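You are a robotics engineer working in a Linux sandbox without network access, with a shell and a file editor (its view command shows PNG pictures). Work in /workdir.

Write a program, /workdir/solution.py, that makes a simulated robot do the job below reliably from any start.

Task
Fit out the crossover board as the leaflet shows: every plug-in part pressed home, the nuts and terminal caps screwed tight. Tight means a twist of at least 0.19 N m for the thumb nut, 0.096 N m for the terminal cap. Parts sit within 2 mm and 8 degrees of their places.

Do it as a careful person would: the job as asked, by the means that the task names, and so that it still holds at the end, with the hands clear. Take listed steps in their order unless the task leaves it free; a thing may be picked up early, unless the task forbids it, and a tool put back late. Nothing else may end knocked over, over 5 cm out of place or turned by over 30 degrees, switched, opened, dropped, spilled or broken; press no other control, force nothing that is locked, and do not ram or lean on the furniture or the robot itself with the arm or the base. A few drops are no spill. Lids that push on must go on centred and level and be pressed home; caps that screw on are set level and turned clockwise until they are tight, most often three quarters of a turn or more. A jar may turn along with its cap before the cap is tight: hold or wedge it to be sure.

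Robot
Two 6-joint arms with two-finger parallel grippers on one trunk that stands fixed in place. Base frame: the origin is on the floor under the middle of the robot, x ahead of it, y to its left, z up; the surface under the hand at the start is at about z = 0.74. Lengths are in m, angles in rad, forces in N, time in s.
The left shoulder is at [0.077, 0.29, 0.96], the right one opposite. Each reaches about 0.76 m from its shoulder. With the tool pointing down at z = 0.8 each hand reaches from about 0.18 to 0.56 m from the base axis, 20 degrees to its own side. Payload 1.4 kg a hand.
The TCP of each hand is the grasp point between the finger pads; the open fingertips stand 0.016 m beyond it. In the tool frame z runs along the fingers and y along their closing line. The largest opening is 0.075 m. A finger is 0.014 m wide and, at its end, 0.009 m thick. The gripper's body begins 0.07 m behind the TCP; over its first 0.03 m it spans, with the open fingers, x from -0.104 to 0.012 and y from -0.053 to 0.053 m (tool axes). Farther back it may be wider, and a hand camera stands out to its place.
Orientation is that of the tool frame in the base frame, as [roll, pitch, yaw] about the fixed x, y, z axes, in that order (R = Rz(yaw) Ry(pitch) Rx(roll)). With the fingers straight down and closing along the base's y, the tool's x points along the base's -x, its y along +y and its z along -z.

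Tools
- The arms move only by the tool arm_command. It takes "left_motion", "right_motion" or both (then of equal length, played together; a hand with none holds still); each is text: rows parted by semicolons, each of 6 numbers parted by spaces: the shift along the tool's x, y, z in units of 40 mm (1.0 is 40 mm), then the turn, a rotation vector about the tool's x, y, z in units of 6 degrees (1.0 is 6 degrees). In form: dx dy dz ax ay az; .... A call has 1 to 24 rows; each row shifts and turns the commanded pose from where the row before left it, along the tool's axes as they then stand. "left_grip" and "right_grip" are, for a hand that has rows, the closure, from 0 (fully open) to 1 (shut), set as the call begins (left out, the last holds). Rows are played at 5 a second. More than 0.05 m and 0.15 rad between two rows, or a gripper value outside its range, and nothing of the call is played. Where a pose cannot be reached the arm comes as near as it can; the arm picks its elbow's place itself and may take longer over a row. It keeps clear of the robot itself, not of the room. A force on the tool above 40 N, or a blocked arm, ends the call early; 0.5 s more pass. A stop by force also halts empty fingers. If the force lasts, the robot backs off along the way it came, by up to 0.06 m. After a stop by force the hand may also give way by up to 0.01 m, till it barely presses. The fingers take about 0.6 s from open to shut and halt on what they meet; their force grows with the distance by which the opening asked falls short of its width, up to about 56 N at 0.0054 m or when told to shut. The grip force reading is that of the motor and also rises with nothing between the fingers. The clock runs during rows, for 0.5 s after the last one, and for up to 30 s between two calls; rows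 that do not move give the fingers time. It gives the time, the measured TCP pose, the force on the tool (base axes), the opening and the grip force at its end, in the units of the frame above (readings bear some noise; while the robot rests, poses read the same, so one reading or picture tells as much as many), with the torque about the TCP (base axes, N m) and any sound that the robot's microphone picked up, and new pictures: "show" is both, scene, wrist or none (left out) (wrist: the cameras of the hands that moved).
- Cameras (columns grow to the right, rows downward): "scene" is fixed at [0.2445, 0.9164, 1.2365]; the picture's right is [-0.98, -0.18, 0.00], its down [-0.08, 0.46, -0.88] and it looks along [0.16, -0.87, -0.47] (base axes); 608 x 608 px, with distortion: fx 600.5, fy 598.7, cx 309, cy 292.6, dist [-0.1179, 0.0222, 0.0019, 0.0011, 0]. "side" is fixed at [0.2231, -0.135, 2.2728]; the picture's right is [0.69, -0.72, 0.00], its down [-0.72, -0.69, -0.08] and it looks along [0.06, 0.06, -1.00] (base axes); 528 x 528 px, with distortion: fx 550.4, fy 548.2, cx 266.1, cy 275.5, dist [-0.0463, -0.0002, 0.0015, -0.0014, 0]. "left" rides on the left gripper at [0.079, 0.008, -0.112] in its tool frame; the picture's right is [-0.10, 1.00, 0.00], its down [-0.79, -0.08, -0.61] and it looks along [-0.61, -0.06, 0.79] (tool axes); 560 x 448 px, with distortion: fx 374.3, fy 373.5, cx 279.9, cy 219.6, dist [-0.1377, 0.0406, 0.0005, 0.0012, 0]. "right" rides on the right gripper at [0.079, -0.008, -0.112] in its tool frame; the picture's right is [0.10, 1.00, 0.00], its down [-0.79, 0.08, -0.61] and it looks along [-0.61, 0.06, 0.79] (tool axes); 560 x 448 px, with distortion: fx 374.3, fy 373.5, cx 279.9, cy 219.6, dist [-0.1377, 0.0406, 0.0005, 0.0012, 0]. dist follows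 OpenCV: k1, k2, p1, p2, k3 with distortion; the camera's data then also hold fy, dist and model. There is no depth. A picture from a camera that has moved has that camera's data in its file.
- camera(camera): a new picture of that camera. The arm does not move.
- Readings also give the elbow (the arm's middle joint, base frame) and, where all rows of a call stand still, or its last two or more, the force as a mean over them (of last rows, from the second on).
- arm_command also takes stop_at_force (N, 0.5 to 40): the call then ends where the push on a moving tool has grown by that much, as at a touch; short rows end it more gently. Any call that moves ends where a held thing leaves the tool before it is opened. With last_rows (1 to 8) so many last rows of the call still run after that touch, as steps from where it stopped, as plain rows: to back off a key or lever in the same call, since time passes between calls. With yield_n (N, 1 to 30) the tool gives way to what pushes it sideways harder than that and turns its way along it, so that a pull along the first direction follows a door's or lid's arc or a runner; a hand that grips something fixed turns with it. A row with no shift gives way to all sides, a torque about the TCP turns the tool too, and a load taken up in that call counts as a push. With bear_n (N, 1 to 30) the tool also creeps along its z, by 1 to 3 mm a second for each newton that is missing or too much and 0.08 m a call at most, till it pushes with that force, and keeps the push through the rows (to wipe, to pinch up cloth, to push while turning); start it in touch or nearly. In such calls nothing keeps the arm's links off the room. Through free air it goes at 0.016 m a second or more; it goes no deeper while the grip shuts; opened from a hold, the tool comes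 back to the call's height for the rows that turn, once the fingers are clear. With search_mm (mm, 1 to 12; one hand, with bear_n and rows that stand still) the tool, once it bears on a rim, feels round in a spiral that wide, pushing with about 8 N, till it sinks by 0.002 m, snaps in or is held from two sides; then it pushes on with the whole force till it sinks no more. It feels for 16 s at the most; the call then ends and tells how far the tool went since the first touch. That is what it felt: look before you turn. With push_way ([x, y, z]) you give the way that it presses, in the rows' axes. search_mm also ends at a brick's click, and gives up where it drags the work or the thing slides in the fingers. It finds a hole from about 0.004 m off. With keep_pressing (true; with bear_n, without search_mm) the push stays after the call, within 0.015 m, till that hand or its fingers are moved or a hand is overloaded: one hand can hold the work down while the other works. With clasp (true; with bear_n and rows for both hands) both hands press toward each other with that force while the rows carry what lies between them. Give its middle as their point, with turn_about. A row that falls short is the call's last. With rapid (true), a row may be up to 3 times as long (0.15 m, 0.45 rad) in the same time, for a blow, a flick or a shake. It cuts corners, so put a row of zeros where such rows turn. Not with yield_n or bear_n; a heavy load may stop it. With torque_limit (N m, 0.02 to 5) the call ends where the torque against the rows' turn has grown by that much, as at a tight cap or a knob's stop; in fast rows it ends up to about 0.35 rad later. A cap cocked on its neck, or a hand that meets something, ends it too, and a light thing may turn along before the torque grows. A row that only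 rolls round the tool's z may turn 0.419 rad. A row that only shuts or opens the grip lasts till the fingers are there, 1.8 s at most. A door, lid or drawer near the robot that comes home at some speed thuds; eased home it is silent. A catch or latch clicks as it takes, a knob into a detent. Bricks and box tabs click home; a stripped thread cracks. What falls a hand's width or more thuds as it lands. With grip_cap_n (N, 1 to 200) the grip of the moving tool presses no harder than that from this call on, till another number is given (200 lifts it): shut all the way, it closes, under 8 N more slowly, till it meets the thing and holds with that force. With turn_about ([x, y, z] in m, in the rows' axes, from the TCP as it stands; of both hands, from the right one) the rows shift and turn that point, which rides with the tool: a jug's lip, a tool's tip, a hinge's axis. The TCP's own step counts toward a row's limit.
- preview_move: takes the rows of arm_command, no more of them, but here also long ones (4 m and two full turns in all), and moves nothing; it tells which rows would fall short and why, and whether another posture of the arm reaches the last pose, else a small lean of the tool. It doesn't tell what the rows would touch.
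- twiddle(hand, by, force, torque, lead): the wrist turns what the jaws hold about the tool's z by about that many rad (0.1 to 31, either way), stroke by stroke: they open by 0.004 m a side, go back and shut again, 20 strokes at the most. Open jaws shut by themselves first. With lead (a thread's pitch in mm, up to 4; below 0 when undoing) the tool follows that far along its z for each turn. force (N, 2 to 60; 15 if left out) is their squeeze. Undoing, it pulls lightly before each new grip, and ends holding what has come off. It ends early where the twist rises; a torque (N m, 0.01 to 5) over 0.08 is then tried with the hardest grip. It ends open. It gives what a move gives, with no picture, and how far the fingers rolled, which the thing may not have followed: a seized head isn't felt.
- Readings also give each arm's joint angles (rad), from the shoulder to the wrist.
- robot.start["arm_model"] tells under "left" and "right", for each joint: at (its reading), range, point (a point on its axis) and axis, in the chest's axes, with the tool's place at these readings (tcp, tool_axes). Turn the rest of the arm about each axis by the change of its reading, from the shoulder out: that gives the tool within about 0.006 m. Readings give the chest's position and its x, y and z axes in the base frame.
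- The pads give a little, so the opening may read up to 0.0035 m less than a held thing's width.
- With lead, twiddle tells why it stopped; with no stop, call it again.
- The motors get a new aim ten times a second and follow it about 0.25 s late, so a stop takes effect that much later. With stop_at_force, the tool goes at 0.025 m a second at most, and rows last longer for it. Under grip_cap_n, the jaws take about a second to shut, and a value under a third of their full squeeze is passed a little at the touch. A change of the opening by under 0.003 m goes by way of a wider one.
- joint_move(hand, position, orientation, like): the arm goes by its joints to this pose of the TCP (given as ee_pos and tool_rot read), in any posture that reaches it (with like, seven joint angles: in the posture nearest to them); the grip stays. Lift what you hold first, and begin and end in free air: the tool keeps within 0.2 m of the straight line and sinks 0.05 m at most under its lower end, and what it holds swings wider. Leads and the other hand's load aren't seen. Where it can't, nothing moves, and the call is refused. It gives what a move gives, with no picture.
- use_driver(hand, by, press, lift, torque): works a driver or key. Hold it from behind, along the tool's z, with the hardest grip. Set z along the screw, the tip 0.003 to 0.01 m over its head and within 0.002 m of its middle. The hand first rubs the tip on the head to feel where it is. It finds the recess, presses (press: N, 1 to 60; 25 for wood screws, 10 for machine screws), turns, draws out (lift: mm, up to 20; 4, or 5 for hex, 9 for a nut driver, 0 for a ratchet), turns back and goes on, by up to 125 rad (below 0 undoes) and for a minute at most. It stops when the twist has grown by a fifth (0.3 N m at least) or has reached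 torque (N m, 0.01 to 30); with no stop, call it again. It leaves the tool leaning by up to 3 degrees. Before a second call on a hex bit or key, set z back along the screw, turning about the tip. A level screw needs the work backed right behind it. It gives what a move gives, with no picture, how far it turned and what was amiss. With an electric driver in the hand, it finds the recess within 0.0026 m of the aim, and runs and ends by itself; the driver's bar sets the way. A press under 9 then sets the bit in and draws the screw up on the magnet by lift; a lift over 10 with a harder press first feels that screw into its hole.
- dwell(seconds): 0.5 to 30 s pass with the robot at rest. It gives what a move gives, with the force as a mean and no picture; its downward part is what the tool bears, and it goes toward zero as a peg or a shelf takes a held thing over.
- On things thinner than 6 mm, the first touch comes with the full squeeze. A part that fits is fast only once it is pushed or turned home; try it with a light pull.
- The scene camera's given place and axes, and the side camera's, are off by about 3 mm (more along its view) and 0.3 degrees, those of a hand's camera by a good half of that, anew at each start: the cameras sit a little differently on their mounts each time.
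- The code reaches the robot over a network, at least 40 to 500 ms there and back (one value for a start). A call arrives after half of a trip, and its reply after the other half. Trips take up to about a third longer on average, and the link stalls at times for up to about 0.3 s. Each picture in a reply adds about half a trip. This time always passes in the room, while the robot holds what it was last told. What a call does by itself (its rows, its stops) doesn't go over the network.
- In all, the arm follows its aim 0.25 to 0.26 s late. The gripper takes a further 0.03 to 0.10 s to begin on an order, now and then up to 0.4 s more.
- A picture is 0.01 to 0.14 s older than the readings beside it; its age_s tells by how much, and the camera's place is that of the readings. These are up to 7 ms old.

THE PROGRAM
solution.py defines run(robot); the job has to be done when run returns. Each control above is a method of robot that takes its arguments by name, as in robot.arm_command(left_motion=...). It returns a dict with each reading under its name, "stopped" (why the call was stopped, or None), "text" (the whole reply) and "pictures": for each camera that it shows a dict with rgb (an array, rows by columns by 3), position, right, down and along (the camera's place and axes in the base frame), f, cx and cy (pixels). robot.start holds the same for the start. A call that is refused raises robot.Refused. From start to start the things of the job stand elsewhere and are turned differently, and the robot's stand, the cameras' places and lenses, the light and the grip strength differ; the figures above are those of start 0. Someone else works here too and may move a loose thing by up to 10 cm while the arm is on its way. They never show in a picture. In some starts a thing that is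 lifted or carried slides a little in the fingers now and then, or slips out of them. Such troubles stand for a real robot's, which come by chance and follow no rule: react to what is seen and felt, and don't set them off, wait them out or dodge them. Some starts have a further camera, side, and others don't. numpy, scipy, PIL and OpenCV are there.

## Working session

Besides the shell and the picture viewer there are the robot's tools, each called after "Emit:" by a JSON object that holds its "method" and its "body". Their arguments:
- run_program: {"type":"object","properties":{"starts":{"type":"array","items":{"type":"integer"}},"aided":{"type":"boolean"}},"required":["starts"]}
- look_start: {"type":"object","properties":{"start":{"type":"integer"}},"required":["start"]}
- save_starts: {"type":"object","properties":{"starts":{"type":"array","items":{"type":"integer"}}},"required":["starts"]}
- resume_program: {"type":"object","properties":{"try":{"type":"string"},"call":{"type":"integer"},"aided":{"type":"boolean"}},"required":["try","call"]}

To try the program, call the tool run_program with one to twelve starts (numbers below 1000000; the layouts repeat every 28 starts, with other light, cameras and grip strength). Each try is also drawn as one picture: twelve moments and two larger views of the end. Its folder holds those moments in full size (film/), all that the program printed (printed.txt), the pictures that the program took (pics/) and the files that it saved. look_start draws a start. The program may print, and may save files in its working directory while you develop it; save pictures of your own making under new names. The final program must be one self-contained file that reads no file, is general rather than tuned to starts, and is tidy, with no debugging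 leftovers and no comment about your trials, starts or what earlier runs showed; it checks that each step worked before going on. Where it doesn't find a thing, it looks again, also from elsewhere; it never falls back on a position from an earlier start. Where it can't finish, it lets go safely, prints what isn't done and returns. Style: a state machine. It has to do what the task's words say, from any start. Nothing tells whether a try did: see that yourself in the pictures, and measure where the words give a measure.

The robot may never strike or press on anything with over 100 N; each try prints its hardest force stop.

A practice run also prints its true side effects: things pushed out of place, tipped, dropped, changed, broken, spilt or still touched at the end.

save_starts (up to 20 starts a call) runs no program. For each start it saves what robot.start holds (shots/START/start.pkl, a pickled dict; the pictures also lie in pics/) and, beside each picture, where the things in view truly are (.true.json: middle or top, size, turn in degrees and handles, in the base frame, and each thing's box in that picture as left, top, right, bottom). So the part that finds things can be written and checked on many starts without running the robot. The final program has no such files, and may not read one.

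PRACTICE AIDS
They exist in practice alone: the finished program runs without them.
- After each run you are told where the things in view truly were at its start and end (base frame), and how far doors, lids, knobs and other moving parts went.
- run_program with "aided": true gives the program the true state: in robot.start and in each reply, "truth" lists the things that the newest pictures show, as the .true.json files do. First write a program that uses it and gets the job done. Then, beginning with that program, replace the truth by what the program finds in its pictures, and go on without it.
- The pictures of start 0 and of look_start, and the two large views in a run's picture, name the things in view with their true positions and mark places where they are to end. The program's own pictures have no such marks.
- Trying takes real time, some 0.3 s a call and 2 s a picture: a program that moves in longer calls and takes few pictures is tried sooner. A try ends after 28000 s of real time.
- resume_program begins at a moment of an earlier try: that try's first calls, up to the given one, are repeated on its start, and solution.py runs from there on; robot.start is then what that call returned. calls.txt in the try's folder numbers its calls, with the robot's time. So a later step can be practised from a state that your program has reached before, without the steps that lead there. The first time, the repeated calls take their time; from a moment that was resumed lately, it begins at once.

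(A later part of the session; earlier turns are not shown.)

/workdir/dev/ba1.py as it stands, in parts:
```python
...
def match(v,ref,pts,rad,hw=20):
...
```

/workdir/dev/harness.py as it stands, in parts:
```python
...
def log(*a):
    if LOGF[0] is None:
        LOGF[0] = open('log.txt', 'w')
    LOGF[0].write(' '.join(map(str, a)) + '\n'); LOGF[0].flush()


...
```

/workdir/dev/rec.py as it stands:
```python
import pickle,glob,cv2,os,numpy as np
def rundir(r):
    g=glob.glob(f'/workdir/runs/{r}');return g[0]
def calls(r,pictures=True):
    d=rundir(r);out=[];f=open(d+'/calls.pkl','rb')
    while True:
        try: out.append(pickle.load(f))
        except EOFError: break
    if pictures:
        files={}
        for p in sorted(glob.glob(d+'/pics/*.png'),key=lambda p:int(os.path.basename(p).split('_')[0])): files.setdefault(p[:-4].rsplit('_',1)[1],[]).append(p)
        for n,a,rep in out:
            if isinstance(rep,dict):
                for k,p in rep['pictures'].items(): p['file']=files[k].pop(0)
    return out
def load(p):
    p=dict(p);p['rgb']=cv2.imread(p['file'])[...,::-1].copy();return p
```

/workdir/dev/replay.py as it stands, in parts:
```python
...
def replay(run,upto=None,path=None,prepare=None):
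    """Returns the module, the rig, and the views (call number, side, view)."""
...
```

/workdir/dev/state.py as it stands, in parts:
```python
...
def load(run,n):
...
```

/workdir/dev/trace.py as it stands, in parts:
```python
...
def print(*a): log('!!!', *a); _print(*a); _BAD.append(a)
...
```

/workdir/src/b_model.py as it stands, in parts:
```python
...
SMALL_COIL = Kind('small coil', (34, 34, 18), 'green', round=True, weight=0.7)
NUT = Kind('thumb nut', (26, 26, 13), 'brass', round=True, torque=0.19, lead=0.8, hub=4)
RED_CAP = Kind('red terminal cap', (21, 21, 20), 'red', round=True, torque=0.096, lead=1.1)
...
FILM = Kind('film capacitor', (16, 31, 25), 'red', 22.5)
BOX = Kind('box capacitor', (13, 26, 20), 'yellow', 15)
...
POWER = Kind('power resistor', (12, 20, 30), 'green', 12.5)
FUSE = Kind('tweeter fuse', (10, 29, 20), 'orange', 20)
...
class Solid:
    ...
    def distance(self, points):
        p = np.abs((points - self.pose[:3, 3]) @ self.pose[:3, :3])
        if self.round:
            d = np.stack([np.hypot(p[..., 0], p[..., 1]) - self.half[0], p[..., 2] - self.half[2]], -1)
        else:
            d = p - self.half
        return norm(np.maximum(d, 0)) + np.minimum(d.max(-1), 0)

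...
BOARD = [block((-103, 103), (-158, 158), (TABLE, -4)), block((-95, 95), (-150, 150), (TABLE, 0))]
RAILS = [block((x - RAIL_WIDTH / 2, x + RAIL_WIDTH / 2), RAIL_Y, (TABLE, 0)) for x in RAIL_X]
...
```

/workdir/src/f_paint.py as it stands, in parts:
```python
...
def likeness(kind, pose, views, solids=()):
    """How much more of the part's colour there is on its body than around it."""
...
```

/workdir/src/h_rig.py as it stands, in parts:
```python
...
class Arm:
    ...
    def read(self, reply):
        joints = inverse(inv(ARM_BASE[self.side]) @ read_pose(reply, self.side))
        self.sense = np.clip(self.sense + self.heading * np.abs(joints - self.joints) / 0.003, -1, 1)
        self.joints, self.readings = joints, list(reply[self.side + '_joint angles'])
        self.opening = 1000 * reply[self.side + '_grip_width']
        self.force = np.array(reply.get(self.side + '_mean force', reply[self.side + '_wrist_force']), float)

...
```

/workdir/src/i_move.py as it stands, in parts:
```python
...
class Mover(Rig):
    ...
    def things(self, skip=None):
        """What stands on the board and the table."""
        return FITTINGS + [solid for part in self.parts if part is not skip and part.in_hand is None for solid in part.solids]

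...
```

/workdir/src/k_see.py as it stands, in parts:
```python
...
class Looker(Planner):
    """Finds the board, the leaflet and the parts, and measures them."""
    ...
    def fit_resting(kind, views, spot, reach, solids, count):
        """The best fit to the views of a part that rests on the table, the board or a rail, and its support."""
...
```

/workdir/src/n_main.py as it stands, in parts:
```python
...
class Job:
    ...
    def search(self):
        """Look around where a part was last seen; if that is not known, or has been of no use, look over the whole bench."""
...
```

```bash
cd /workdir; cat dev/state.py | head -50; cat dev/stockset.py; cat dev/stockeval.py; ls runs/036_start122/pics | awk -F_ '$1>=238 && $1<=245'
```

```text
"""Replay a run and pickle the rig's state (at calls, or on entering methods) so it can be loaded under the current sources."""
import sys,pickle,io,copy,numpy as np
sys.path[:0]=['/workdir/dev','/workdir/src']
def save(run,uptos,methods=()):
    import replay as RP
    def prepare(S,R):
        def hook(cls,name,always):
            old=getattr(cls,name)
            def new(self,*a,**k):
                if always or R.n in uptos: dump(self,R.n,name*always,a if always else ())
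                return old(self,*a,**k)
            setattr(cls,name,new)
        hook(S.Rig,'call',False);hook(S.Mover,'picture',False)
        for name in methods: hook(S.Fitter,name,True)
    def dump(m,n,name,a):
        d={k:v for k,v in m.__dict__.items() if k not in('robot','reply')};d['args']=a
        pickle.dump(d,open(f'/tmp/state_{run.split("_")[0]}_{run.split("start")[1]}_{n}{name}.pkl','wb'));print('saved',n,name,flush=True)
    RP.replay(run,max(uptos),prepare=prepare)
def load(run,n):
    import n_main as N, replay as RP,os
    class U(pickle.Unpickler):
        def find_class(s,mod,name): return getattr(N,name) if mod=='sol' else super().find_class(mod,name)
    f=f'/tmp/state_{run.split("_")[0]}_{run.split("start")[1]}_{n}.pkl'
    d=U(open(f if os.path.exists(f) else f'/tmp/state_{run[:3]}_{n}.pkl','rb')).load()
    m=N.Fitter.__new__(N.Fitter);m.__dict__.update(d);m.robot=RP.Replay(run) if os.path.exists(f'/workdir/runs/{run}/pics') else None
    def fix(x):
        if isinstance(x,N.Place): return next(q for q in N.PLACES if (q.x,q.y,q.z)==(x.x,x.y,x.z))
        if isinstance(x,N.Kind): return next(k for k in N.KINDS if k.name==x.name)
        if isinstance(x,N.Part): x.kind=fix(x.kind);x.place=fix(x.place)
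        return x
    for p in m.parts+m.spares: fix(p)
    c=m.calibration
    if 'foot' not in c.arms['left']:
        old=N.inv(c.arms['base']);c.state=np.zeros(64);c.state[:2]=(old[:2,3]-c.USUAL[:2])/70;c.arms=c.unpack(c.state);c.fit(8)
    m.args=[fix(a) for a in d.get('args',())]
    return m
if __name__=='__main__': save(sys.argv[1],[int(a) for a in sys.argv[2:] if a.isdigit()],[a for a in sys.argv[2:] if not a.isdigit()])
"""Pickle the state at the first take_stock of runs: python dev/stockset.py RUN..."""
import sys,pickle,os
sys.path[:0]=['/workdir/dev','/workdir/src']
import replay as RP
for run in sys.argv[1:]:
    f=f'/tmp/state_{run[:3]}_{run.split("start")[1]}_stock.pkl'
    if os.path.exists(f): continue
    def prepare(S,R):
        def new(m,area,views):
            for v in views: v.__dict__.pop('light',None)
            d={k:v for k,v in m.__dict__.items() if k not in('robot','reply')};d['args']=(area,views)
            pickle.dump(d,open(f,'wb'));raise RP.Done()
        S.Looker.take_stock=new
    RP.replay(run,prepare=prepare);print(run,os.path.exists(f),end='; ',flush=True)
"""Run take_stock on the pickled first surveys and compare with the layouts' truth."""
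import sys;sys.path[:0]=['/workdir/dev','/workdir/src']
import state,glob,time
from hold import *
L=pickle.load(open('/workdir/dev/layouts.pkl','rb'))
def sets():
    out=[]
    for f in sorted(glob.glob('/tmp/state_*_stock.pkl')):
        _,r,s,_=f.split('_');out.append(f'{r}_start{s}')
    return out
def truth(run):
    bx,by,leaf,T=L[int(run.split('start')[1])%28]
    return [(NAMED[t['name']],1000*np.array(t['centre'])-[bx,by,756]) for t in T]
def get(run):
    import replay;old=replay.Replay;replay.Replay=lambda r:None
    m=state.load(run,'stock');replay.Replay=old;return m
if __name__=='__main__':
    S=sets();k,n=(int(sys.argv[1]),2) if len(sys.argv)>1 else (0,1)
    for run in S[k::n]:
        m=get(run);t0=time.process_time();m.take_stock(*m.args);T=truth(run);out=[]
        for kind,c in T:
            P=[p for p in m.parts if norm((p.pose[:3,3]-c)[:2])<15]
            if not P: out.append(f'MISS {kind.name} {c[:2].round()}')
            elif P[0].kind is not kind: out.append(f'{kind.name} as {P[0].kind.name}')
        for p in m.parts:
            if 'cap' not in p.kind.name.split() and not any(norm((p.pose[:3,3]-c)[:2])<15 for _,c in T): out.append(f'FALSE {p.kind.name} {p.pose[:2,3].round()} {p.score:.2f}')
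        med=[round(p.score,2) for p in m.parts if p.kind is MEDIUM_COIL];sp=max([p.score for p in m.spares if p.kind is MEDIUM_COIL],default=0)
        print(run,len(m.parts),f'cpu {time.process_time()-t0:.0f} medium',*med,f'spare {sp:.2f}',out,flush=True)
245_left.json
245_left.png
```

```bash
cd /workdir; cat dev/replay.py; ls runs/036_start122 | head -20; ls /tmp/state_* | wc -l; du -shc /tmp/state_* | tail -1
```

```text
import sys,os,importlib.util,tempfile
sys.path.insert(0,'/workdir/dev')
from rec import calls,load
import numpy as np
class Done(BaseException): pass
class Replay:
    class Refused(Exception): pass
    def __init__(s,run,upto=None):
        s.C=calls(run);s.n=0;s.upto=upto or len(s.C)-1;s.start=s.full(0)
    def full(s,n):
        r=dict(s.C[n][2]);r['pictures']={k:load(p) for k,p in r['pictures'].items()};return r
    def __getattr__(s,name):
        def call(**a):
            if s.n>=s.upto: raise Done()
            s.n+=1
            if s.C[s.n][0]!=name: print('DIVERGED at',s.n,s.C[s.n][0],name);raise Done()
            if isinstance(s.C[s.n][2],str): raise s.Refused(s.C[s.n][2])
            return s.full(s.n)
        return call
def module(path):
    spec=importlib.util.spec_from_file_location('sol',path);S=importlib.util.module_from_spec(spec);sys.modules['sol']=S;spec.loader.exec_module(S);return S
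def replay(run,upto=None,path=None,prepare=None):
    """Returns the module, the rig, and the views (call number, side, view)."""
    d=f'/workdir/runs/{run}';S=module(path or d+'/solution.py');R=Replay(run,upto);rigs=[];views=[]
    init,view=S.Rig.__init__,S.Rig.view
    def init2(self,*a): rigs.append(self);init(self,*a)
    def view2(self,arm,p): v=view(self,arm,p);v.file=p['file'];views.append((R.n,arm.side,v));return v
    S.Rig.__init__,S.Rig.view=init2,view2
    if prepare: prepare(S,R)
    here=os.getcwd();os.makedirs('/tmp/replay',exist_ok=True);os.chdir('/tmp/replay')
    try: S.run(R)
    except Done: pass
    os.chdir(here);return S,rigs[0],views
calls.pkl
calls.txt
film
film.png
fits.pkl
log.txt
pics
printed.txt
solution.py
126
1.1G	total
```

```bash
cd /workdir; rm -f $(ls /tmp/state_* | grep -v _stock); cat > dev/measset.py <<'E'
"""Pickle the state on entering measure / first take_stock in runs: python dev/measset.py RUN..."""
import sys,pickle,os
sys.path[:0]=['/workdir/dev','/workdir/src']
import replay as RP
for run in sys.argv[1:]:
    def prepare(S,R):
        def dump(m,a,name):
            d={k:v for k,v in m.__dict__.items() if k not in('robot','reply')};d['args']=a
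            pickle.dump(d,open(f'/tmp/state_{run[:3]}_{run.split("start")[1]}_{name}.pkl','wb'))
        old,stock=S.Looker.measure,S.Looker.take_stock;seen=[]
        def new(m,*a):
            dump(m,a,f'{R.n}m{len(seen)}');seen.append(0);return old(m,*a)
        def new2(m,*a):
            if not seen: dump(m,a,'stock')
            return stock(m,*a)
        S.Looker.measure,S.Looker.take_stock=new,new2
    RP.replay(run,prepare=prepare);print(run,end='; ',flush=True)
E
(timeout 570 python dev/measset.py 036_start122 036_start112 036_start113 036_start114 036_start115 036_start116 >/tmp/a.txt 2>&1 & timeout 570 python dev/measset.py 036_start117 036_start118 036_start119 036_start120 036_start121 036_start123 > /tmp/b.txt 2>&1; wait); grep -v "^FIT\|^PICK\|^DECIDE\|^TIGHT" /tmp/a.txt /tmp/b.txt | cut -c1-100; ls /tmp/state_036* | wc -l
```

```text
/tmp/a.txt:036_start122; FIT: the medium coil has moved in the fingers
/tmp/a.txt:036_start112; FIT: a move was stopped in row 8 (right hand): the held thing left the tool
/tmp/a.txt:036_start113; 036_start114; 036_start115; FIT: the thumb nut does not sit as it should
/tmp/a.txt:ABORT
/tmp/a.txt:036_start116; 
/tmp/b.txt:036_start117; FIT: a move was stopped in row 8 (right hand): the held thing left the tool
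/tmp/b.txt:036_start118; 036_start119; FIT: the large coil has moved in the fingers
/tmp/b.txt:036_start120; FIT: a move was stopped in row 9 (right hand): the held thing left the tool
/tmp/b.txt:036_start121; FIT: the large coil has moved in the fingers
/tmp/b.txt:036_start123; 
343
```

```bash
cd /workdir; grep -n "" runs/036_start118/log.txt | sed -n '/LOCATE thumb/,/LOCATE red/p' | cut -d: -f2- | cut -c1-170 | head -75
```

```text
#164 t335 cpu24 LOCATE thumb nut
      top [12.0, 0.0, 0.0]
    measure thumb nut 2 True [-40.2, -195.7, -10.8] up [-0.01, -0.01, 1.0] score 1.64  oriented
#167 t340 cpu25 PICK 
    pick right closing [-0.97, 0.26, 0.0] z [0.09, 0.34, -0.94] at [-1.5, -5.6, 15.5] down -0.94
    refit #168 0.79 [1.4, 1.1, 0.2, -0.1, 0.1, -0.1]
    took #176 right [26.0, 26.0] 24.3
    refit #177 0.7 [-0.0, 0.2, -0.1, 0.1, -0.2, -0.0]
      hold 0.68   [-0.1, 0.0, -0.0, 0.0, -0.1, 0.0] TRUE [-1.4, -0.1, 1.7] yaw -87 tilt 0 vs 1
#177 t354 cpu25 DECIDE 
#177 t354 cpu25 FIT 
    refit #179 0.76 [0.2, -0.2, -0.2, -1.6, 0.6, 0.0]
      hold 0.73   [0.2, -0.1, -0.1, -0.1, 0.0, 0.0] TRUE [-0.7, -1.3, 2.4] yaw -87 tilt 1 vs 1
    hover right learned True trim [0.8, 1.0, -0.2, -0.1, 0.1, 0.1] tool z [-0.09, 0.32, -0.94]
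    touch #180 aim [0.0, 0.0, 0.0] got [0.6, 0.2, 0.0] z 4.3 TRUE [-1.5, -0.6, 2.8] yaw -87 tilt 0 vs 0
    swing #181 right 135.0 got 134.8 z 36.8 tilt -0.94 op 24.2 
    release right off [0.6, 2.1, 5.2] tool x [-0.81, 0.47, -0.34] z [0.3, -0.16, -0.94]
    seen thumb  True 1 0.81 0.89 [0.1, 0.1, 1.4] h 4.3 TRUE [-1.2, -0.2, 2.8] yaw -43 tilt 0 vs 0
#184 t371 cpu25 TIGHTEN thumb nut
    settle #190 [-0.2, 0.8, -1.5]
    swing #194 left 195.0 got 194.7 z 36.8 tilt -0.98 op 24.6 
    #214 [] stopped in row 19 (left hand): the held thing left the tool; the commanded pose is now the measured one
    swing #214 left 195.0 got 153.4 z 32.5 tilt -0.98 op 0.2 stopped
!!! TIGHTEN: the thumb nut is not on its stud
#214 t524 cpu25 RECOVER 
#217 t528 cpu25 TIGHTEN thumb nut
    seen thumb  True 2 0.78 0.94 [0.1, -0.0, -0.2] h 0.0 TRUE [-1.3, -0.3, 1.3] yaw 66 tilt 0 vs 0
    swing #226 left 195.0 got 15.7 z 32.5 tilt -0.98 op 24.8 stopped
    swing #228 left 40.0 got 39.7 z 32.5 tilt -0.98 op 24.1 stopped
    swing #229 left 40.0 got 42.7 z 32.5 tilt -0.98 op 24.1 stopped
      wrench #229 True 0.4
    seen thumb  True 1 0.71 0.9 [-0.3, -0.1, 0.2] h 0.0 TRUE [-1.2, -0.4, 1.3] yaw -86 tilt 0 vs 0
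#231 t560 cpu26 LOCATE thumb nut
      top [10.9, 0.0, 0.0]
    measure thumb nut 2 True [137.5, -233.5, -12.0] up [-0.01, -0.01, 1.0] score 1.71  oriented
#235 t568 cpu26 PICK 
    pick right closing [1.0, 0.0, 0.0] z [0.0, -0.08, -1.0] at [0.0, 1.2, 14.5] down -1.0
    refit #237 0.76 [0.6, 0.4, -0.0, 0.1, -0.1, -0.1]
    took #245 right [26.0, 26.0] 24.1
    refit #246 0.77 [0.1, -1.1, 0.8, 3.6, -0.0, 0.0]
      hold 0.7   [0.1, -1.2, 0.8, 0.1, 0.0, -0.0] TRUE [-5.2, 0.9, 2.5] yaw 77 tilt 0 vs 1
#246 t582 cpu27 DECIDE 
#246 t582 cpu27 FIT 
    refit #249 0.68 [-0.2, 0.0, -0.9, 3.1, -0.1, -0.0]
      hold 0.68   [-0.2, 0.2, -0.3, 0.2, -0.0, -0.0] TRUE [-1.6, -0.4, 0.6] yaw 75 tilt 0 vs 0
    hover right learned True trim [0.2, 0.2, -0.2, -0.0, 0.0, 0.0] tool z [-0.06, 0.05, -1.0]
    touch #250 aim [0.0, 0.0, 0.0] got [-0.0, 0.0, 0.2] z 5.6 TRUE [-1.5, -0.4, 1.7] yaw 76 tilt 0 vs 0
    swing #252 right 202.5 got 202.6 z 34.1 tilt -1.0 op 24.1 
    release right off [0.7, 0.1, 5.2] tool x [-0.38, 0.92, -0.08] z [0.04, -0.08, -1.0]
    seen thumb  True 1 0.8 0.89 [0.1, 0.0, -0.2] h 5.6 TRUE [-1.4, -0.4, 1.7] yaw 53 tilt 0 vs 0
#255 t610 cpu27 TIGHTEN thumb nut
    swing #264 right 202.5 got 202.2 z 34.1 tilt -0.98 op 25.2 
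    swing #282 right 202.5 got 160.2 z 30.0 tilt -0.98 op 25.0 stopped
    swing #285 right 40.0 got 197.2 z 30.0 tilt -0.98 op 24.5 
      wrench #285 False 0.4
    swing #287 right 202.5 got 12.2 z 29.6 tilt -0.98 op 25.6 stopped
    swing #289 right 40.0 got 12.5 z 29.6 tilt -0.98 op 24.5 stopped
    swing #290 right 40.0 got 12.8 z 29.6 tilt -0.98 op 24.5 stopped
      wrench #290 True 0.36
    seen thumb  True 1 0.8 0.89 [-0.1, 0.1, -0.1] h 0.0 TRUE [-1.4, -0.4, 1.3] yaw 84 tilt 0 vs 0
#292 t771 cpu28 LOCATE thumb nut
      top [9.9, 0.0, 0.0]
    measure thumb nut 2 True [-10.0, -451.4, -13.7] up [0.0, 0.0, 1.0] score 1.72  oriented
#295 t778 cpu28 PICK 
    pick right closing [-0.71, 0.71, 0.0] z [-0.0, -0.0, -1.0] at [0.0, 0.0, 15.5] down -1.0
    refit #296 0.73 [0.4, 0.6, 0.1, -0.1, 0.0, 0.1]
    took #300 right [26.0, 26.0] 24.7
    refit #301 0.71 [-0.2, 0.1, 0.6, -1.8, 1.7, 0.0]
      hold 0.65   [0.0, 0.3, 0.2, -0.1, -0.0, 0.0] TRUE [-4.5, 1.3, 5.2] yaw 48 tilt 0 vs 0
#301 t786 cpu28 DECIDE 
#301 t786 cpu28 FIT 
    refit #302 0.74 [-0.1, 0.0, 0.2, -1.8, 1.8, 0.0]
      hold 0.69   [0.2, 0.2, 0.1, -0.1, 0.1, -0.0] TRUE [-0.0, -2.0, 4.2] yaw 48 tilt 0 vs 0
    hover right learned True trim [-0.3, -0.1, 0.0, 0.0, -0.1, -0.0] tool z [-0.0, -0.0, -1.0]
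    touch #303 aim [0.0, 0.0, 0.0] got [0.6, 1.2, 0.1] z 2.4 TRUE [-0.5, -1.1, 4.9] yaw 49 tilt 0 vs 0
```

```bash
cd /workdir; cat > dev/t121.py <<'E'
import re,glob,sys,numpy as np
res={}
for f in sorted(glob.glob('runs/03[4-9]_start*/log.txt')):
    L=open(f).read().splitlines();kind=None;z0=None;first=0
    for i,l in enumerate(L):
        m=re.match(r'#\d+ t\d+ cpu\d+ (LOCATE|TIGHTEN) (.*)',l)
        if m:
            kind=m[2]
            if m[1]=='LOCATE': z0=None
        m=re.match(r'    swing #\d+ \w+ (\S+) got (\S+) z (\S+)',l)
        if m:
            if z0 is None: z0=float(m[3]);first=float(m[2])
            last=(float(m[3]),float(m[2]))
        if l.startswith('!!!'): z0=None
        if 'wrench' in l and 'True' in l and z0 is not None:
            lead=0.8 if 'nut' in kind else 1.1
            res.setdefault(kind[-3:],[]).append(round(z0-last[0]+lead*(first+last[1])/360,1));z0=None
for k,v in res.items(): print(k,sorted(v))
E
python dev/t121.py
cat > dev/t122.py <<'E'
import sys;sys.path[:0]=['/workdir/dev','/workdir/src']
import state,glob,replay
from hold import *
replay.Replay=lambda r:None
RIV={NUT:[BOX,FUSE],BOX:[NUT],FUSE:[NUT],RED_CAP:[FILM],FILM:[RED_CAP],SMALL_COIL:[POWER],POWER:[SMALL_COIL]}
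k=int(sys.argv[1])
for f in sorted(glob.glob('/tmp/state_036_*m*.pkl'))[k::2]:
    _,r,s,n=f[:-4].split('_');m=state.load(f'{r}_start{s}',n);part,views,lean=m.args
    if part.kind not in RIV: continue
    spot=part.pose[:3,3];solids=BOARD+RAILS+[x for x in m.things(part) if x.distance(spot)>2];out=[]
    for kind in [part.kind]+RIV[part.kind]:
        pose,sup=m.fit_resting(kind,views,spot,12,solids,5);out.append(f'{kind.name[:5]} {sup:.2f} {likeness(kind,pose,views,solids):.2f}')
    print(' | '.join(out),s,n,flush=True)
E
(python dev/t122.py 0 > /tmp/a.txt & python dev/t122.py 1 > /tmp/b.txt; wait); cat /tmp/a.txt /tmp/b.txt | sort | awk '{k=$1; c[k]++; if(c[k]<=(k=="thumb"?14:5)) print}'; cat /tmp/a.txt /tmp/b.txt | awk -F'|' '{split($1,a," "); split($2,b," "); n=length(a); d=a[n-1]-b[length(b)>4?length(b)-3:2]; if (d<0.15) print "CLOSE", $0}' | head -20
```

```text
nut [0.1, 0.1, 3.3, 4.5, 4.8, 4.8, 4.8, 4.8, 4.8, 4.8, 4.8, 4.8, 4.9, 4.9, 4.9, 4.9, 4.9, 4.9, 4.9, 4.9, 4.9, 4.9, 4.9, 4.9, 4.9, 4.9, 4.9, 4.9, 4.9, 4.9, 4.9, 4.9, 4.9, 4.9, 4.9, 4.9, 4.9, 4.9, 4.9, 4.9, 4.9, 4.9, 4.9, 5.0, 5.0, 5.0, 5.0, 5.0, 5.0, 5.0, 5.0, 5.0, 5.0, 5.0, 5.0, 5.0, 5.0, 5.0, 5.0, 5.0, 5.0, 5.0, 5.0, 5.0, 5.1, 5.1, 5.1, 5.1, 5.2, 5.2, 5.2, 5.3, 5.3, 5.4, 5.5, 5.5]
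cap [2.3, 2.4, 2.4, 2.6, 2.7, 2.7, 2.8, 3.1, 3.1, 3.2, 3.2, 3.2, 3.2, 3.2, 3.2, 3.2, 3.3, 3.3, 3.3, 3.3, 3.3, 3.3, 3.3, 3.3, 3.3, 3.3, 3.3, 3.3, 3.3, 3.3, 3.3, 3.3, 3.3, 3.3, 3.3, 3.3, 3.3, 3.3, 3.3, 3.4, 3.4, 3.4, 3.4, 3.4, 3.4, 3.4, 3.4, 3.4, 3.7, 4.4]
box c 0.55 0.91 | thumb 0.48 0.67 120 489m16
box c 0.61 0.57 | thumb 0.50 0.48 119 617m15
box c 0.65 0.71 | thumb 0.46 0.43 119 618m16
box c 0.66 0.88 | thumb 0.49 0.50 120 487m15
box c 0.68 0.70 | thumb 0.44 0.41 112 458m12
film  0.57 0.83 | red t 0.41 0.53 120 453m14
film  0.67 0.81 | red t 0.44 0.41 118 454m15
film  0.67 0.85 | red t 0.47 0.65 120 452m13
film  0.69 0.86 | red t 0.37 0.42 117 419m12
film  0.70 0.84 | red t 0.49 0.63 121 468m12
power 0.08 0.00 | small 0.10 0.00 112 616m19
power 0.09 0.00 | small 0.08 0.00 112 615m18
power 0.70 0.86 | small 0.56 0.71 121 695m21
power 0.71 0.84 | small 0.54 0.79 119 766m21
power 0.75 0.82 | small 0.39 0.70 117 671m19
red t 0.29 0.31 | film  0.27 0.18 115 277m7
red t 0.40 0.48 | film  0.36 0.27 115 276m6
red t 0.59 0.81 | film  0.46 0.56 122 542m15
red t 0.61 0.83 | film  0.37 0.75 120 324m10
red t 0.64 0.80 | film  0.46 0.65 122 541m14
small 0.13 0.00 | power 0.14 0.00 120 100m3
small 0.16 0.00 | power 0.13 0.00 120 101m4
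small 0.58 0.88 | power 0.49 0.63 118 119m3
small 0.64 0.87 | power 0.47 0.58 118 143m6
small 0.65 0.82 | power 0.53 0.57 118 142m5
thumb 0.29 -0.25 | box c 0.00 0.00 | tweet 0.42 0.00 116 280m15
thumb 0.38 0.00 | box c 0.47 0.00 | tweet 0.55 0.00 116 290m17
thumb 0.40 -0.34 | box c 0.53 -0.00 | tweet 0.54 0.00 116 260m10
thumb 0.40 -0.34 | box c 0.53 -0.00 | tweet 0.54 0.00 116 260m9
thumb 0.40 0.00 | box c 0.00 0.00 | tweet 0.56 0.00 116 289m16
thumb 0.41 -0.40 | box c 0.50 0.00 | tweet 0.59 0.00 116 378m26
thumb 0.41 0.00 | box c 0.53 0.00 | tweet 0.53 0.00 116 279m14
thumb 0.42 0.00 | box c 0.49 -0.00 | tweet 0.47 0.00 116 299m19
thumb 0.43 0.00 | box c 0.52 0.00 | tweet 0.52 0.00 116 309m22
thumb 0.44 0.42 | box c 0.60 0.92 | tweet 0.50 0.00 122 242m7
thumb 0.44 0.68 | box c 0.74 0.95 | tweet 0.58 0.00 122 457m10
thumb 0.45 -0.00 | box c 0.58 0.00 | tweet 0.64 0.00 116 389m27
thumb 0.45 0.46 | box c 0.64 0.95 | tweet 0.53 0.00 122 458m11
thumb 0.46 -0.32 | box c 0.53 0.00 | tweet 0.54 0.00 116 259m8
tweet 0.63 0.36 | thumb 0.41 -0.00 118 840m27
tweet 0.63 0.54 | thumb 0.42 0.00 118 839m26
tweet 0.64 0.79 | thumb 0.42 0.00 117 760m23
tweet 0.67 0.83 | thumb 0.38 0.00 117 761m24
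tweet 0.71 0.90 | thumb 0.51 0.00 118 909m28
CLOSE power 0.09 0.00 | small 0.08 0.00 112 615m18
CLOSE red t 0.40 0.48 | film  0.36 0.27 115 276m6
CLOSE box c 0.61 0.57 | thumb 0.50 0.48 119 617m15
CLOSE small 0.16 0.00 | power 0.13 0.00 120 101m4
CLOSE box c 0.55 0.91 | thumb 0.48 0.67 120 489m16
CLOSE power 0.70 0.86 | small 0.56 0.71 121 695m21
CLOSE power 0.08 0.00 | small 0.10 0.00 112 616m19
CLOSE red t 0.29 0.31 | film  0.27 0.18 115 277m7
CLOSE box c 0.69 0.70 | thumb 0.55 0.61 115 450m13
CLOSE small 0.58 0.88 | power 0.49 0.63 118 119m3
CLOSE small 0.65 0.82 | power 0.53 0.57 118 142m5
CLOSE small 0.13 0.00 | power 0.14 0.00 120 100m3
CLOSE red t 0.59 0.81 | film  0.46 0.56 122 542m15
```

```bash
cd /workdir; ls dev | tr '\n' ' '; grep -l "resume\|robot.start" dev/*.py | tr '\n' ' '; ls runs | sed 's/_start.*//' | uniq -c | tr '\n' ' '; grep -n "" runs/036_start118/log.txt | sed -n '/LOCATE tweeter/,/LOCATE load/p' | cut -d: -f2- | cut -c1-170 | head -64
```

```text
aid.py around.py ba1.py base0.py base1.py build.py cam.py canset.py cl.py cs.py data.py ed.py exp1.py exp10.py exp11.py exp12.py exp2.py exp3.py exp4.py exp5.py exp6.py exp7.py exp8.py exp9.py fake.py fv.py fv2.py harness.py hold.py kcal.py kcal2.py kcal3.py kin0.py lag.py last.py layouts.pkl layouts.py masks.pkl meas.py meas2.py measset.py mont.py mos.py moved.py only.py plansim.py plot.py rec.py replay.py sdata.py seq.py sheet.py sheet_a.png sheet_b.png sheet_c.png sight.py state.py stats.py stockeval.py stockset.py t.png t1.png t1.py t10.py t100.py t101.py t102.py t103.py t104.py t105.py t106.py t107.py t108.py t109.py t11.py t110.py t111.py t112.py t113.py t114.py t115.py t116.py t117.py t118.py t119.py t12.py t120.py t121.py t122.py t13.py t14.py t15.py t16.py t17.py t18.py t19.py t2.pkl t2.png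 t2.py t20.py t21.py t22.py t23.py t24.py t3.png t3.py t30.py t31.py t32.py t33.py t34.py t35.py t36.py t37.py t38.py t39.py t4.py t40.py t41.py t42.py t43.py t44.py t45.py t46.py t5.py t50.py t51.py t52.py t53.py t54.py t55.py t56.py t57.py t58.py t59.py t6.py t60.py t61.py t62.py t63.py t64.py t65.py t66.py t67.py t68.py t69.py t7.py t70.py t71.py t72.py t73.py t74.py t75.py t76.py t77.py t78.py t79.py t8.py t80.py t81.py t82.py t83.py t9.py t90.py t91.py t92.py t93.py t94.py t95.py t96.py t97.py t98.py t99.py t_track.py trace.py vdata.py dev/base0.py dev/base1.py dev/exp1.py dev/exp10.py dev/exp2.py dev/exp3.py dev/exp5.py dev/exp6.py dev/exp7.py dev/exp8.py dev/exp9.py dev/harness.py dev/sight.py dev/t110.py dev/t45.py dev/t52.py       1 002       1 004       4 005       1 006       3 007       1 008       2 009       1 010       1 011       1 012       1 013       1 014       2 015       8 016       1 017       1 018       1 019       6 028       6 031       6 032       7 033       6 034       8 035      12 036 #836 t1947 cpu67 LOCATE tweeter fuse
    measure tweeter fuse 2 True [161.5, 494.3, -13.2] up [-1.0, -0.0, 0.0] score 1.18 rough oriented
    measure tweeter fuse 3 True [159.2, 493.8, -8.6] up [-1.0, 0.0, 0.0] score 0.99  oriented
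#840 t1957 cpu68 PICK 
    pick left closing [-0.0, -1.0, 0.0] z [1.0, -0.0, 0.08] at [-11.0, 0.0, -3.9] down -1.0
    refit #841 0.74 [0.1, -1.5, 0.8, -1.1, 0.0, 0.0]
    took #844 left [29.0, 29.0] 27.8
    refit #845 0.77 [1.6, -0.4, 0.6, 0.0, -2.1, 0.0]
      hold 0.69   [0.5, -0.4, 0.8, -0.0, -0.0, 0.0] TRUE [-1.0, -1.9, -0.7] yaw -1 tilt 90 vs 90
#845 t1966 cpu69 DECIDE 
    pass closing [1.0, 0.0, 0.0] z [0.0, -0.21, -0.98] at [0.0, 3.2, 15.0]
    refit #847 0.74 [1.5, -0.0, -0.0, -0.0, -4.0, -0.0]
      hold 0.6   [0.3, -0.1, 0.4, -0.0, -0.0, -0.0] TRUE [0.8, -0.8, -2.9] yaw -1 tilt 73 vs 72
    refit #847 0.58 [2.7, 0.4, -0.9, 0.6, 0.3, 0.0]
    #849 [] stopped in row 2 (right hand): the arm was blocked; the commanded pose is now the measured one
    #850 [] stopped in row 2 (right hand): the arm was blocked; the commanded pose is now the measured one
    #851 [] stopped in row 5 (right hand): the arm was blocked; the commanded pose is now the measured one
    #852 [] stopped in row 2 (right hand): the arm was blocked; the commanded pose is now the measured one
    #853 [] stopped in row 2 (right hand): the arm was blocked; the commanded pose is now the measured one
!!! DECIDE: a move was stopped in row 2 (right hand): the arm was blocked; the commanded pose is now the measured one
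#853 t1982 cpu70 RECOVER 
    #855 [] stopped in row 5 (right hand): the arm was blocked; the commanded pose is now the measured one
#855 t1985 cpu70 EXAMINE 
    refit #860 0.81 [2.2, -0.1, -0.7, -0.1, -1.7, -0.0]
      hold 0.75   [0.2, -0.2, 0.1, -0.0, -0.1, -0.0] TRUE [2.0, -5.3, -2.0] yaw -0 tilt 62 vs 62
    refit #860 0.75 [1.1, -1.4, -2.5, -0.0, -2.5, -0.4]
      top [4.0, -1.1]
    examined [0.2, -0.2, 0.1, -0.0, -0.1, -0.0]
#860 t1993 cpu70 DECIDE 
    pass closing [-1.0, 0.0, 0.0] z [0.0, 0.0, -1.0] at [0.0, 0.0, 15.3]
    refit #861 0.82 [1.6, 0.2, -0.3, -0.1, 3.0, 0.0]
      hold 0.7   [0.2, 0.1, 0.3, -0.0, 0.0, 0.0] TRUE [0.1, -2.7, -4.9] yaw 0 tilt 52 vs 50
    refit #861 0.59 [-1.8, -2.4, -0.4, 0.4, -0.2, -0.1]
!!! DECIDE: the fingers have missed the tweeter fuse
#867 t2005 cpu70 RECOVER 
#870 t2008 cpu70 EXAMINE 
    refit #873 0.81 [1.9, 0.0, -1.2, -0.1, -1.3, -0.0]
      hold 0.77   [-0.0, -0.1, -0.4, -0.0, -0.1, 0.0] TRUE [0.3, -6.5, -1.0] yaw -0 tilt 74 vs 73
    refit #873 0.78 [1.2, -0.9, -1.2, 0.1, 2.2, 0.2]
      top [3.3, -2.0]
    examined [-0.0, -0.1, -0.4, -0.0, -0.1, 0.0]
#873 t2013 cpu71 DECIDE 
    pass closing [-1.0, 0.0, 0.0] z [0.0, 0.0, -1.0] at [0.0, 0.0, 15.3]
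    refit #874 0.79 [1.8, 0.2, -0.5, -0.2, 3.5, 0.0]
      hold 0.7   [0.2, 0.1, 0.2, -0.0, 0.0, 0.0] TRUE [0.6, -1.0, -5.3] yaw -0 tilt 60 vs 57
    refit #874 0.62 [0.2, -4.5, -1.4, 0.3, 0.0, -0.4]
    settle #881 [-1.2, -0.5, -0.9]
!!! DECIDE: the fingers have missed the tweeter fuse
#882 t2027 cpu71 RECOVER 
#885 t2031 cpu71 EXAMINE 
    refit #888 0.8 [2.2, 0.0, -1.1, -0.1, 5.4, -0.0]
      hold 0.6   [0.2, 0.5, 0.4, -0.1, -0.0, -0.0] TRUE [2.0, -6.0, 1.1] yaw -1 tilt 101 vs 100
    refit #888 0.68 [3.4, -2.0, -4.0, 0.1, -0.1, -0.3]
      top [3.3, -2.0]
    examined [0.2, 0.5, 0.4, -0.1, -0.0, -0.0]
#888 t2036 cpu72 DECIDE 
    pass closing [-1.0, 0.0, 0.0] z [0.0, 0.0, -1.0] at [0.0, 0.0, 15.3]
    refit #889 0.77 [1.6, -0.3, -1.2, 0.1, 3.3, -0.0]
      hold 0.66   [-0.1, -0.4, -0.5, 0.0, -0.0, -0.0] TRUE [-0.6, -3.3, -4.1] yaw -0 tilt 40 vs 38
    refit #889 0.57 [-2.0, -2.1, -0.3, 0.5, -0.2, 0.1]
    settle #894 [-2.0, -0.5, -1.0]
!!! DECIDE: the fingers have missed the tweeter fuse
#895 t2048 cpu72 RECOVER 
#898 t2051 cpu72 SET_DOWN 
```

```bash
cd /workdir; cat > dev/t123.py <<'E'
import re,glob,sys
for f in sorted(glob.glob('runs/0[2-9][0-9]_start*/log.txt')):
    if f[5:8]<sys.argv[1]: continue
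    L=open(f).read().splitlines();kind=''
    for i,l in enumerate(L):
        m=re.match(r'#\d+ t\d+ cpu\d+ (LOCATE|TIGHTEN) (.*)',l)
        if m: kind=m[2]
        if l.startswith('!!!') and ('left the tool' in l or 'slipped' in l):
            nxt=next((x for x in L[i:] if 'measure '+kind in x),'')
            m=re.search(r'(True|False) (\[.*?\]) up (\[.*?\])',nxt)
            prev=next(x for x in L[i::-1] if re.match(r'    (took|hover|touch|pass|examined|release)',x)).split()[0]
            print(f[5:-8],l[4:10],prev,kind,*(m.groups() if m else ['-']))
E
python dev/t123.py 028
```

```text
028_start5 EXAMIN took can capacitor True [93.9, 370.1, -5.5] [0.03, 1.0, -0.01]
031_start11 FIT: a took thumb nut True [165.4, -131.2, -12.3] [0.0, 0.0, 1.0]
032_start10 FIT: a took medium coil True [-31.2, -427.7, -4.1] [0.0, -0.0, 1.0]
032_start15 FIT: a took thumb nut True [154.1, -40.8, -10.1] [-0.0, -0.01, 1.0]
033_start0 FIT: a took small coil -
034_start13 PICK:  took thumb nut True [150.8, -94.4, -8.3] [0.0, 0.0, 1.0]
034_start13 FIT: a took thumb nut True [71.8, -235.9, -10.8] [-0.01, -0.01, 1.0]
035_start25 PICK:  took medium coil True [12.4, -411.5, -5.0] [0.0, -0.0, 1.0]
036_start113 FIT: a took small coil True [155.9, -98.3, -8.2] [0.0, 0.0, 1.0]
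036_start113 PICK:  took thumb nut True [-89.6, -437.4, -9.4] [0.0, 0.01, 1.0]
036_start118 FIT: a took large coil True [81.9, -218.0, -4.4] [-0.01, 0.0, 1.0]
036_start118 FIT: a examined cement resistor True [-21.7, -190.8, -12.2] [-1.0, 0.0, -0.0]
036_start121 FIT: a took large coil True [75.0, -200.7, -4.1] [0.01, -0.01, 1.0]
```

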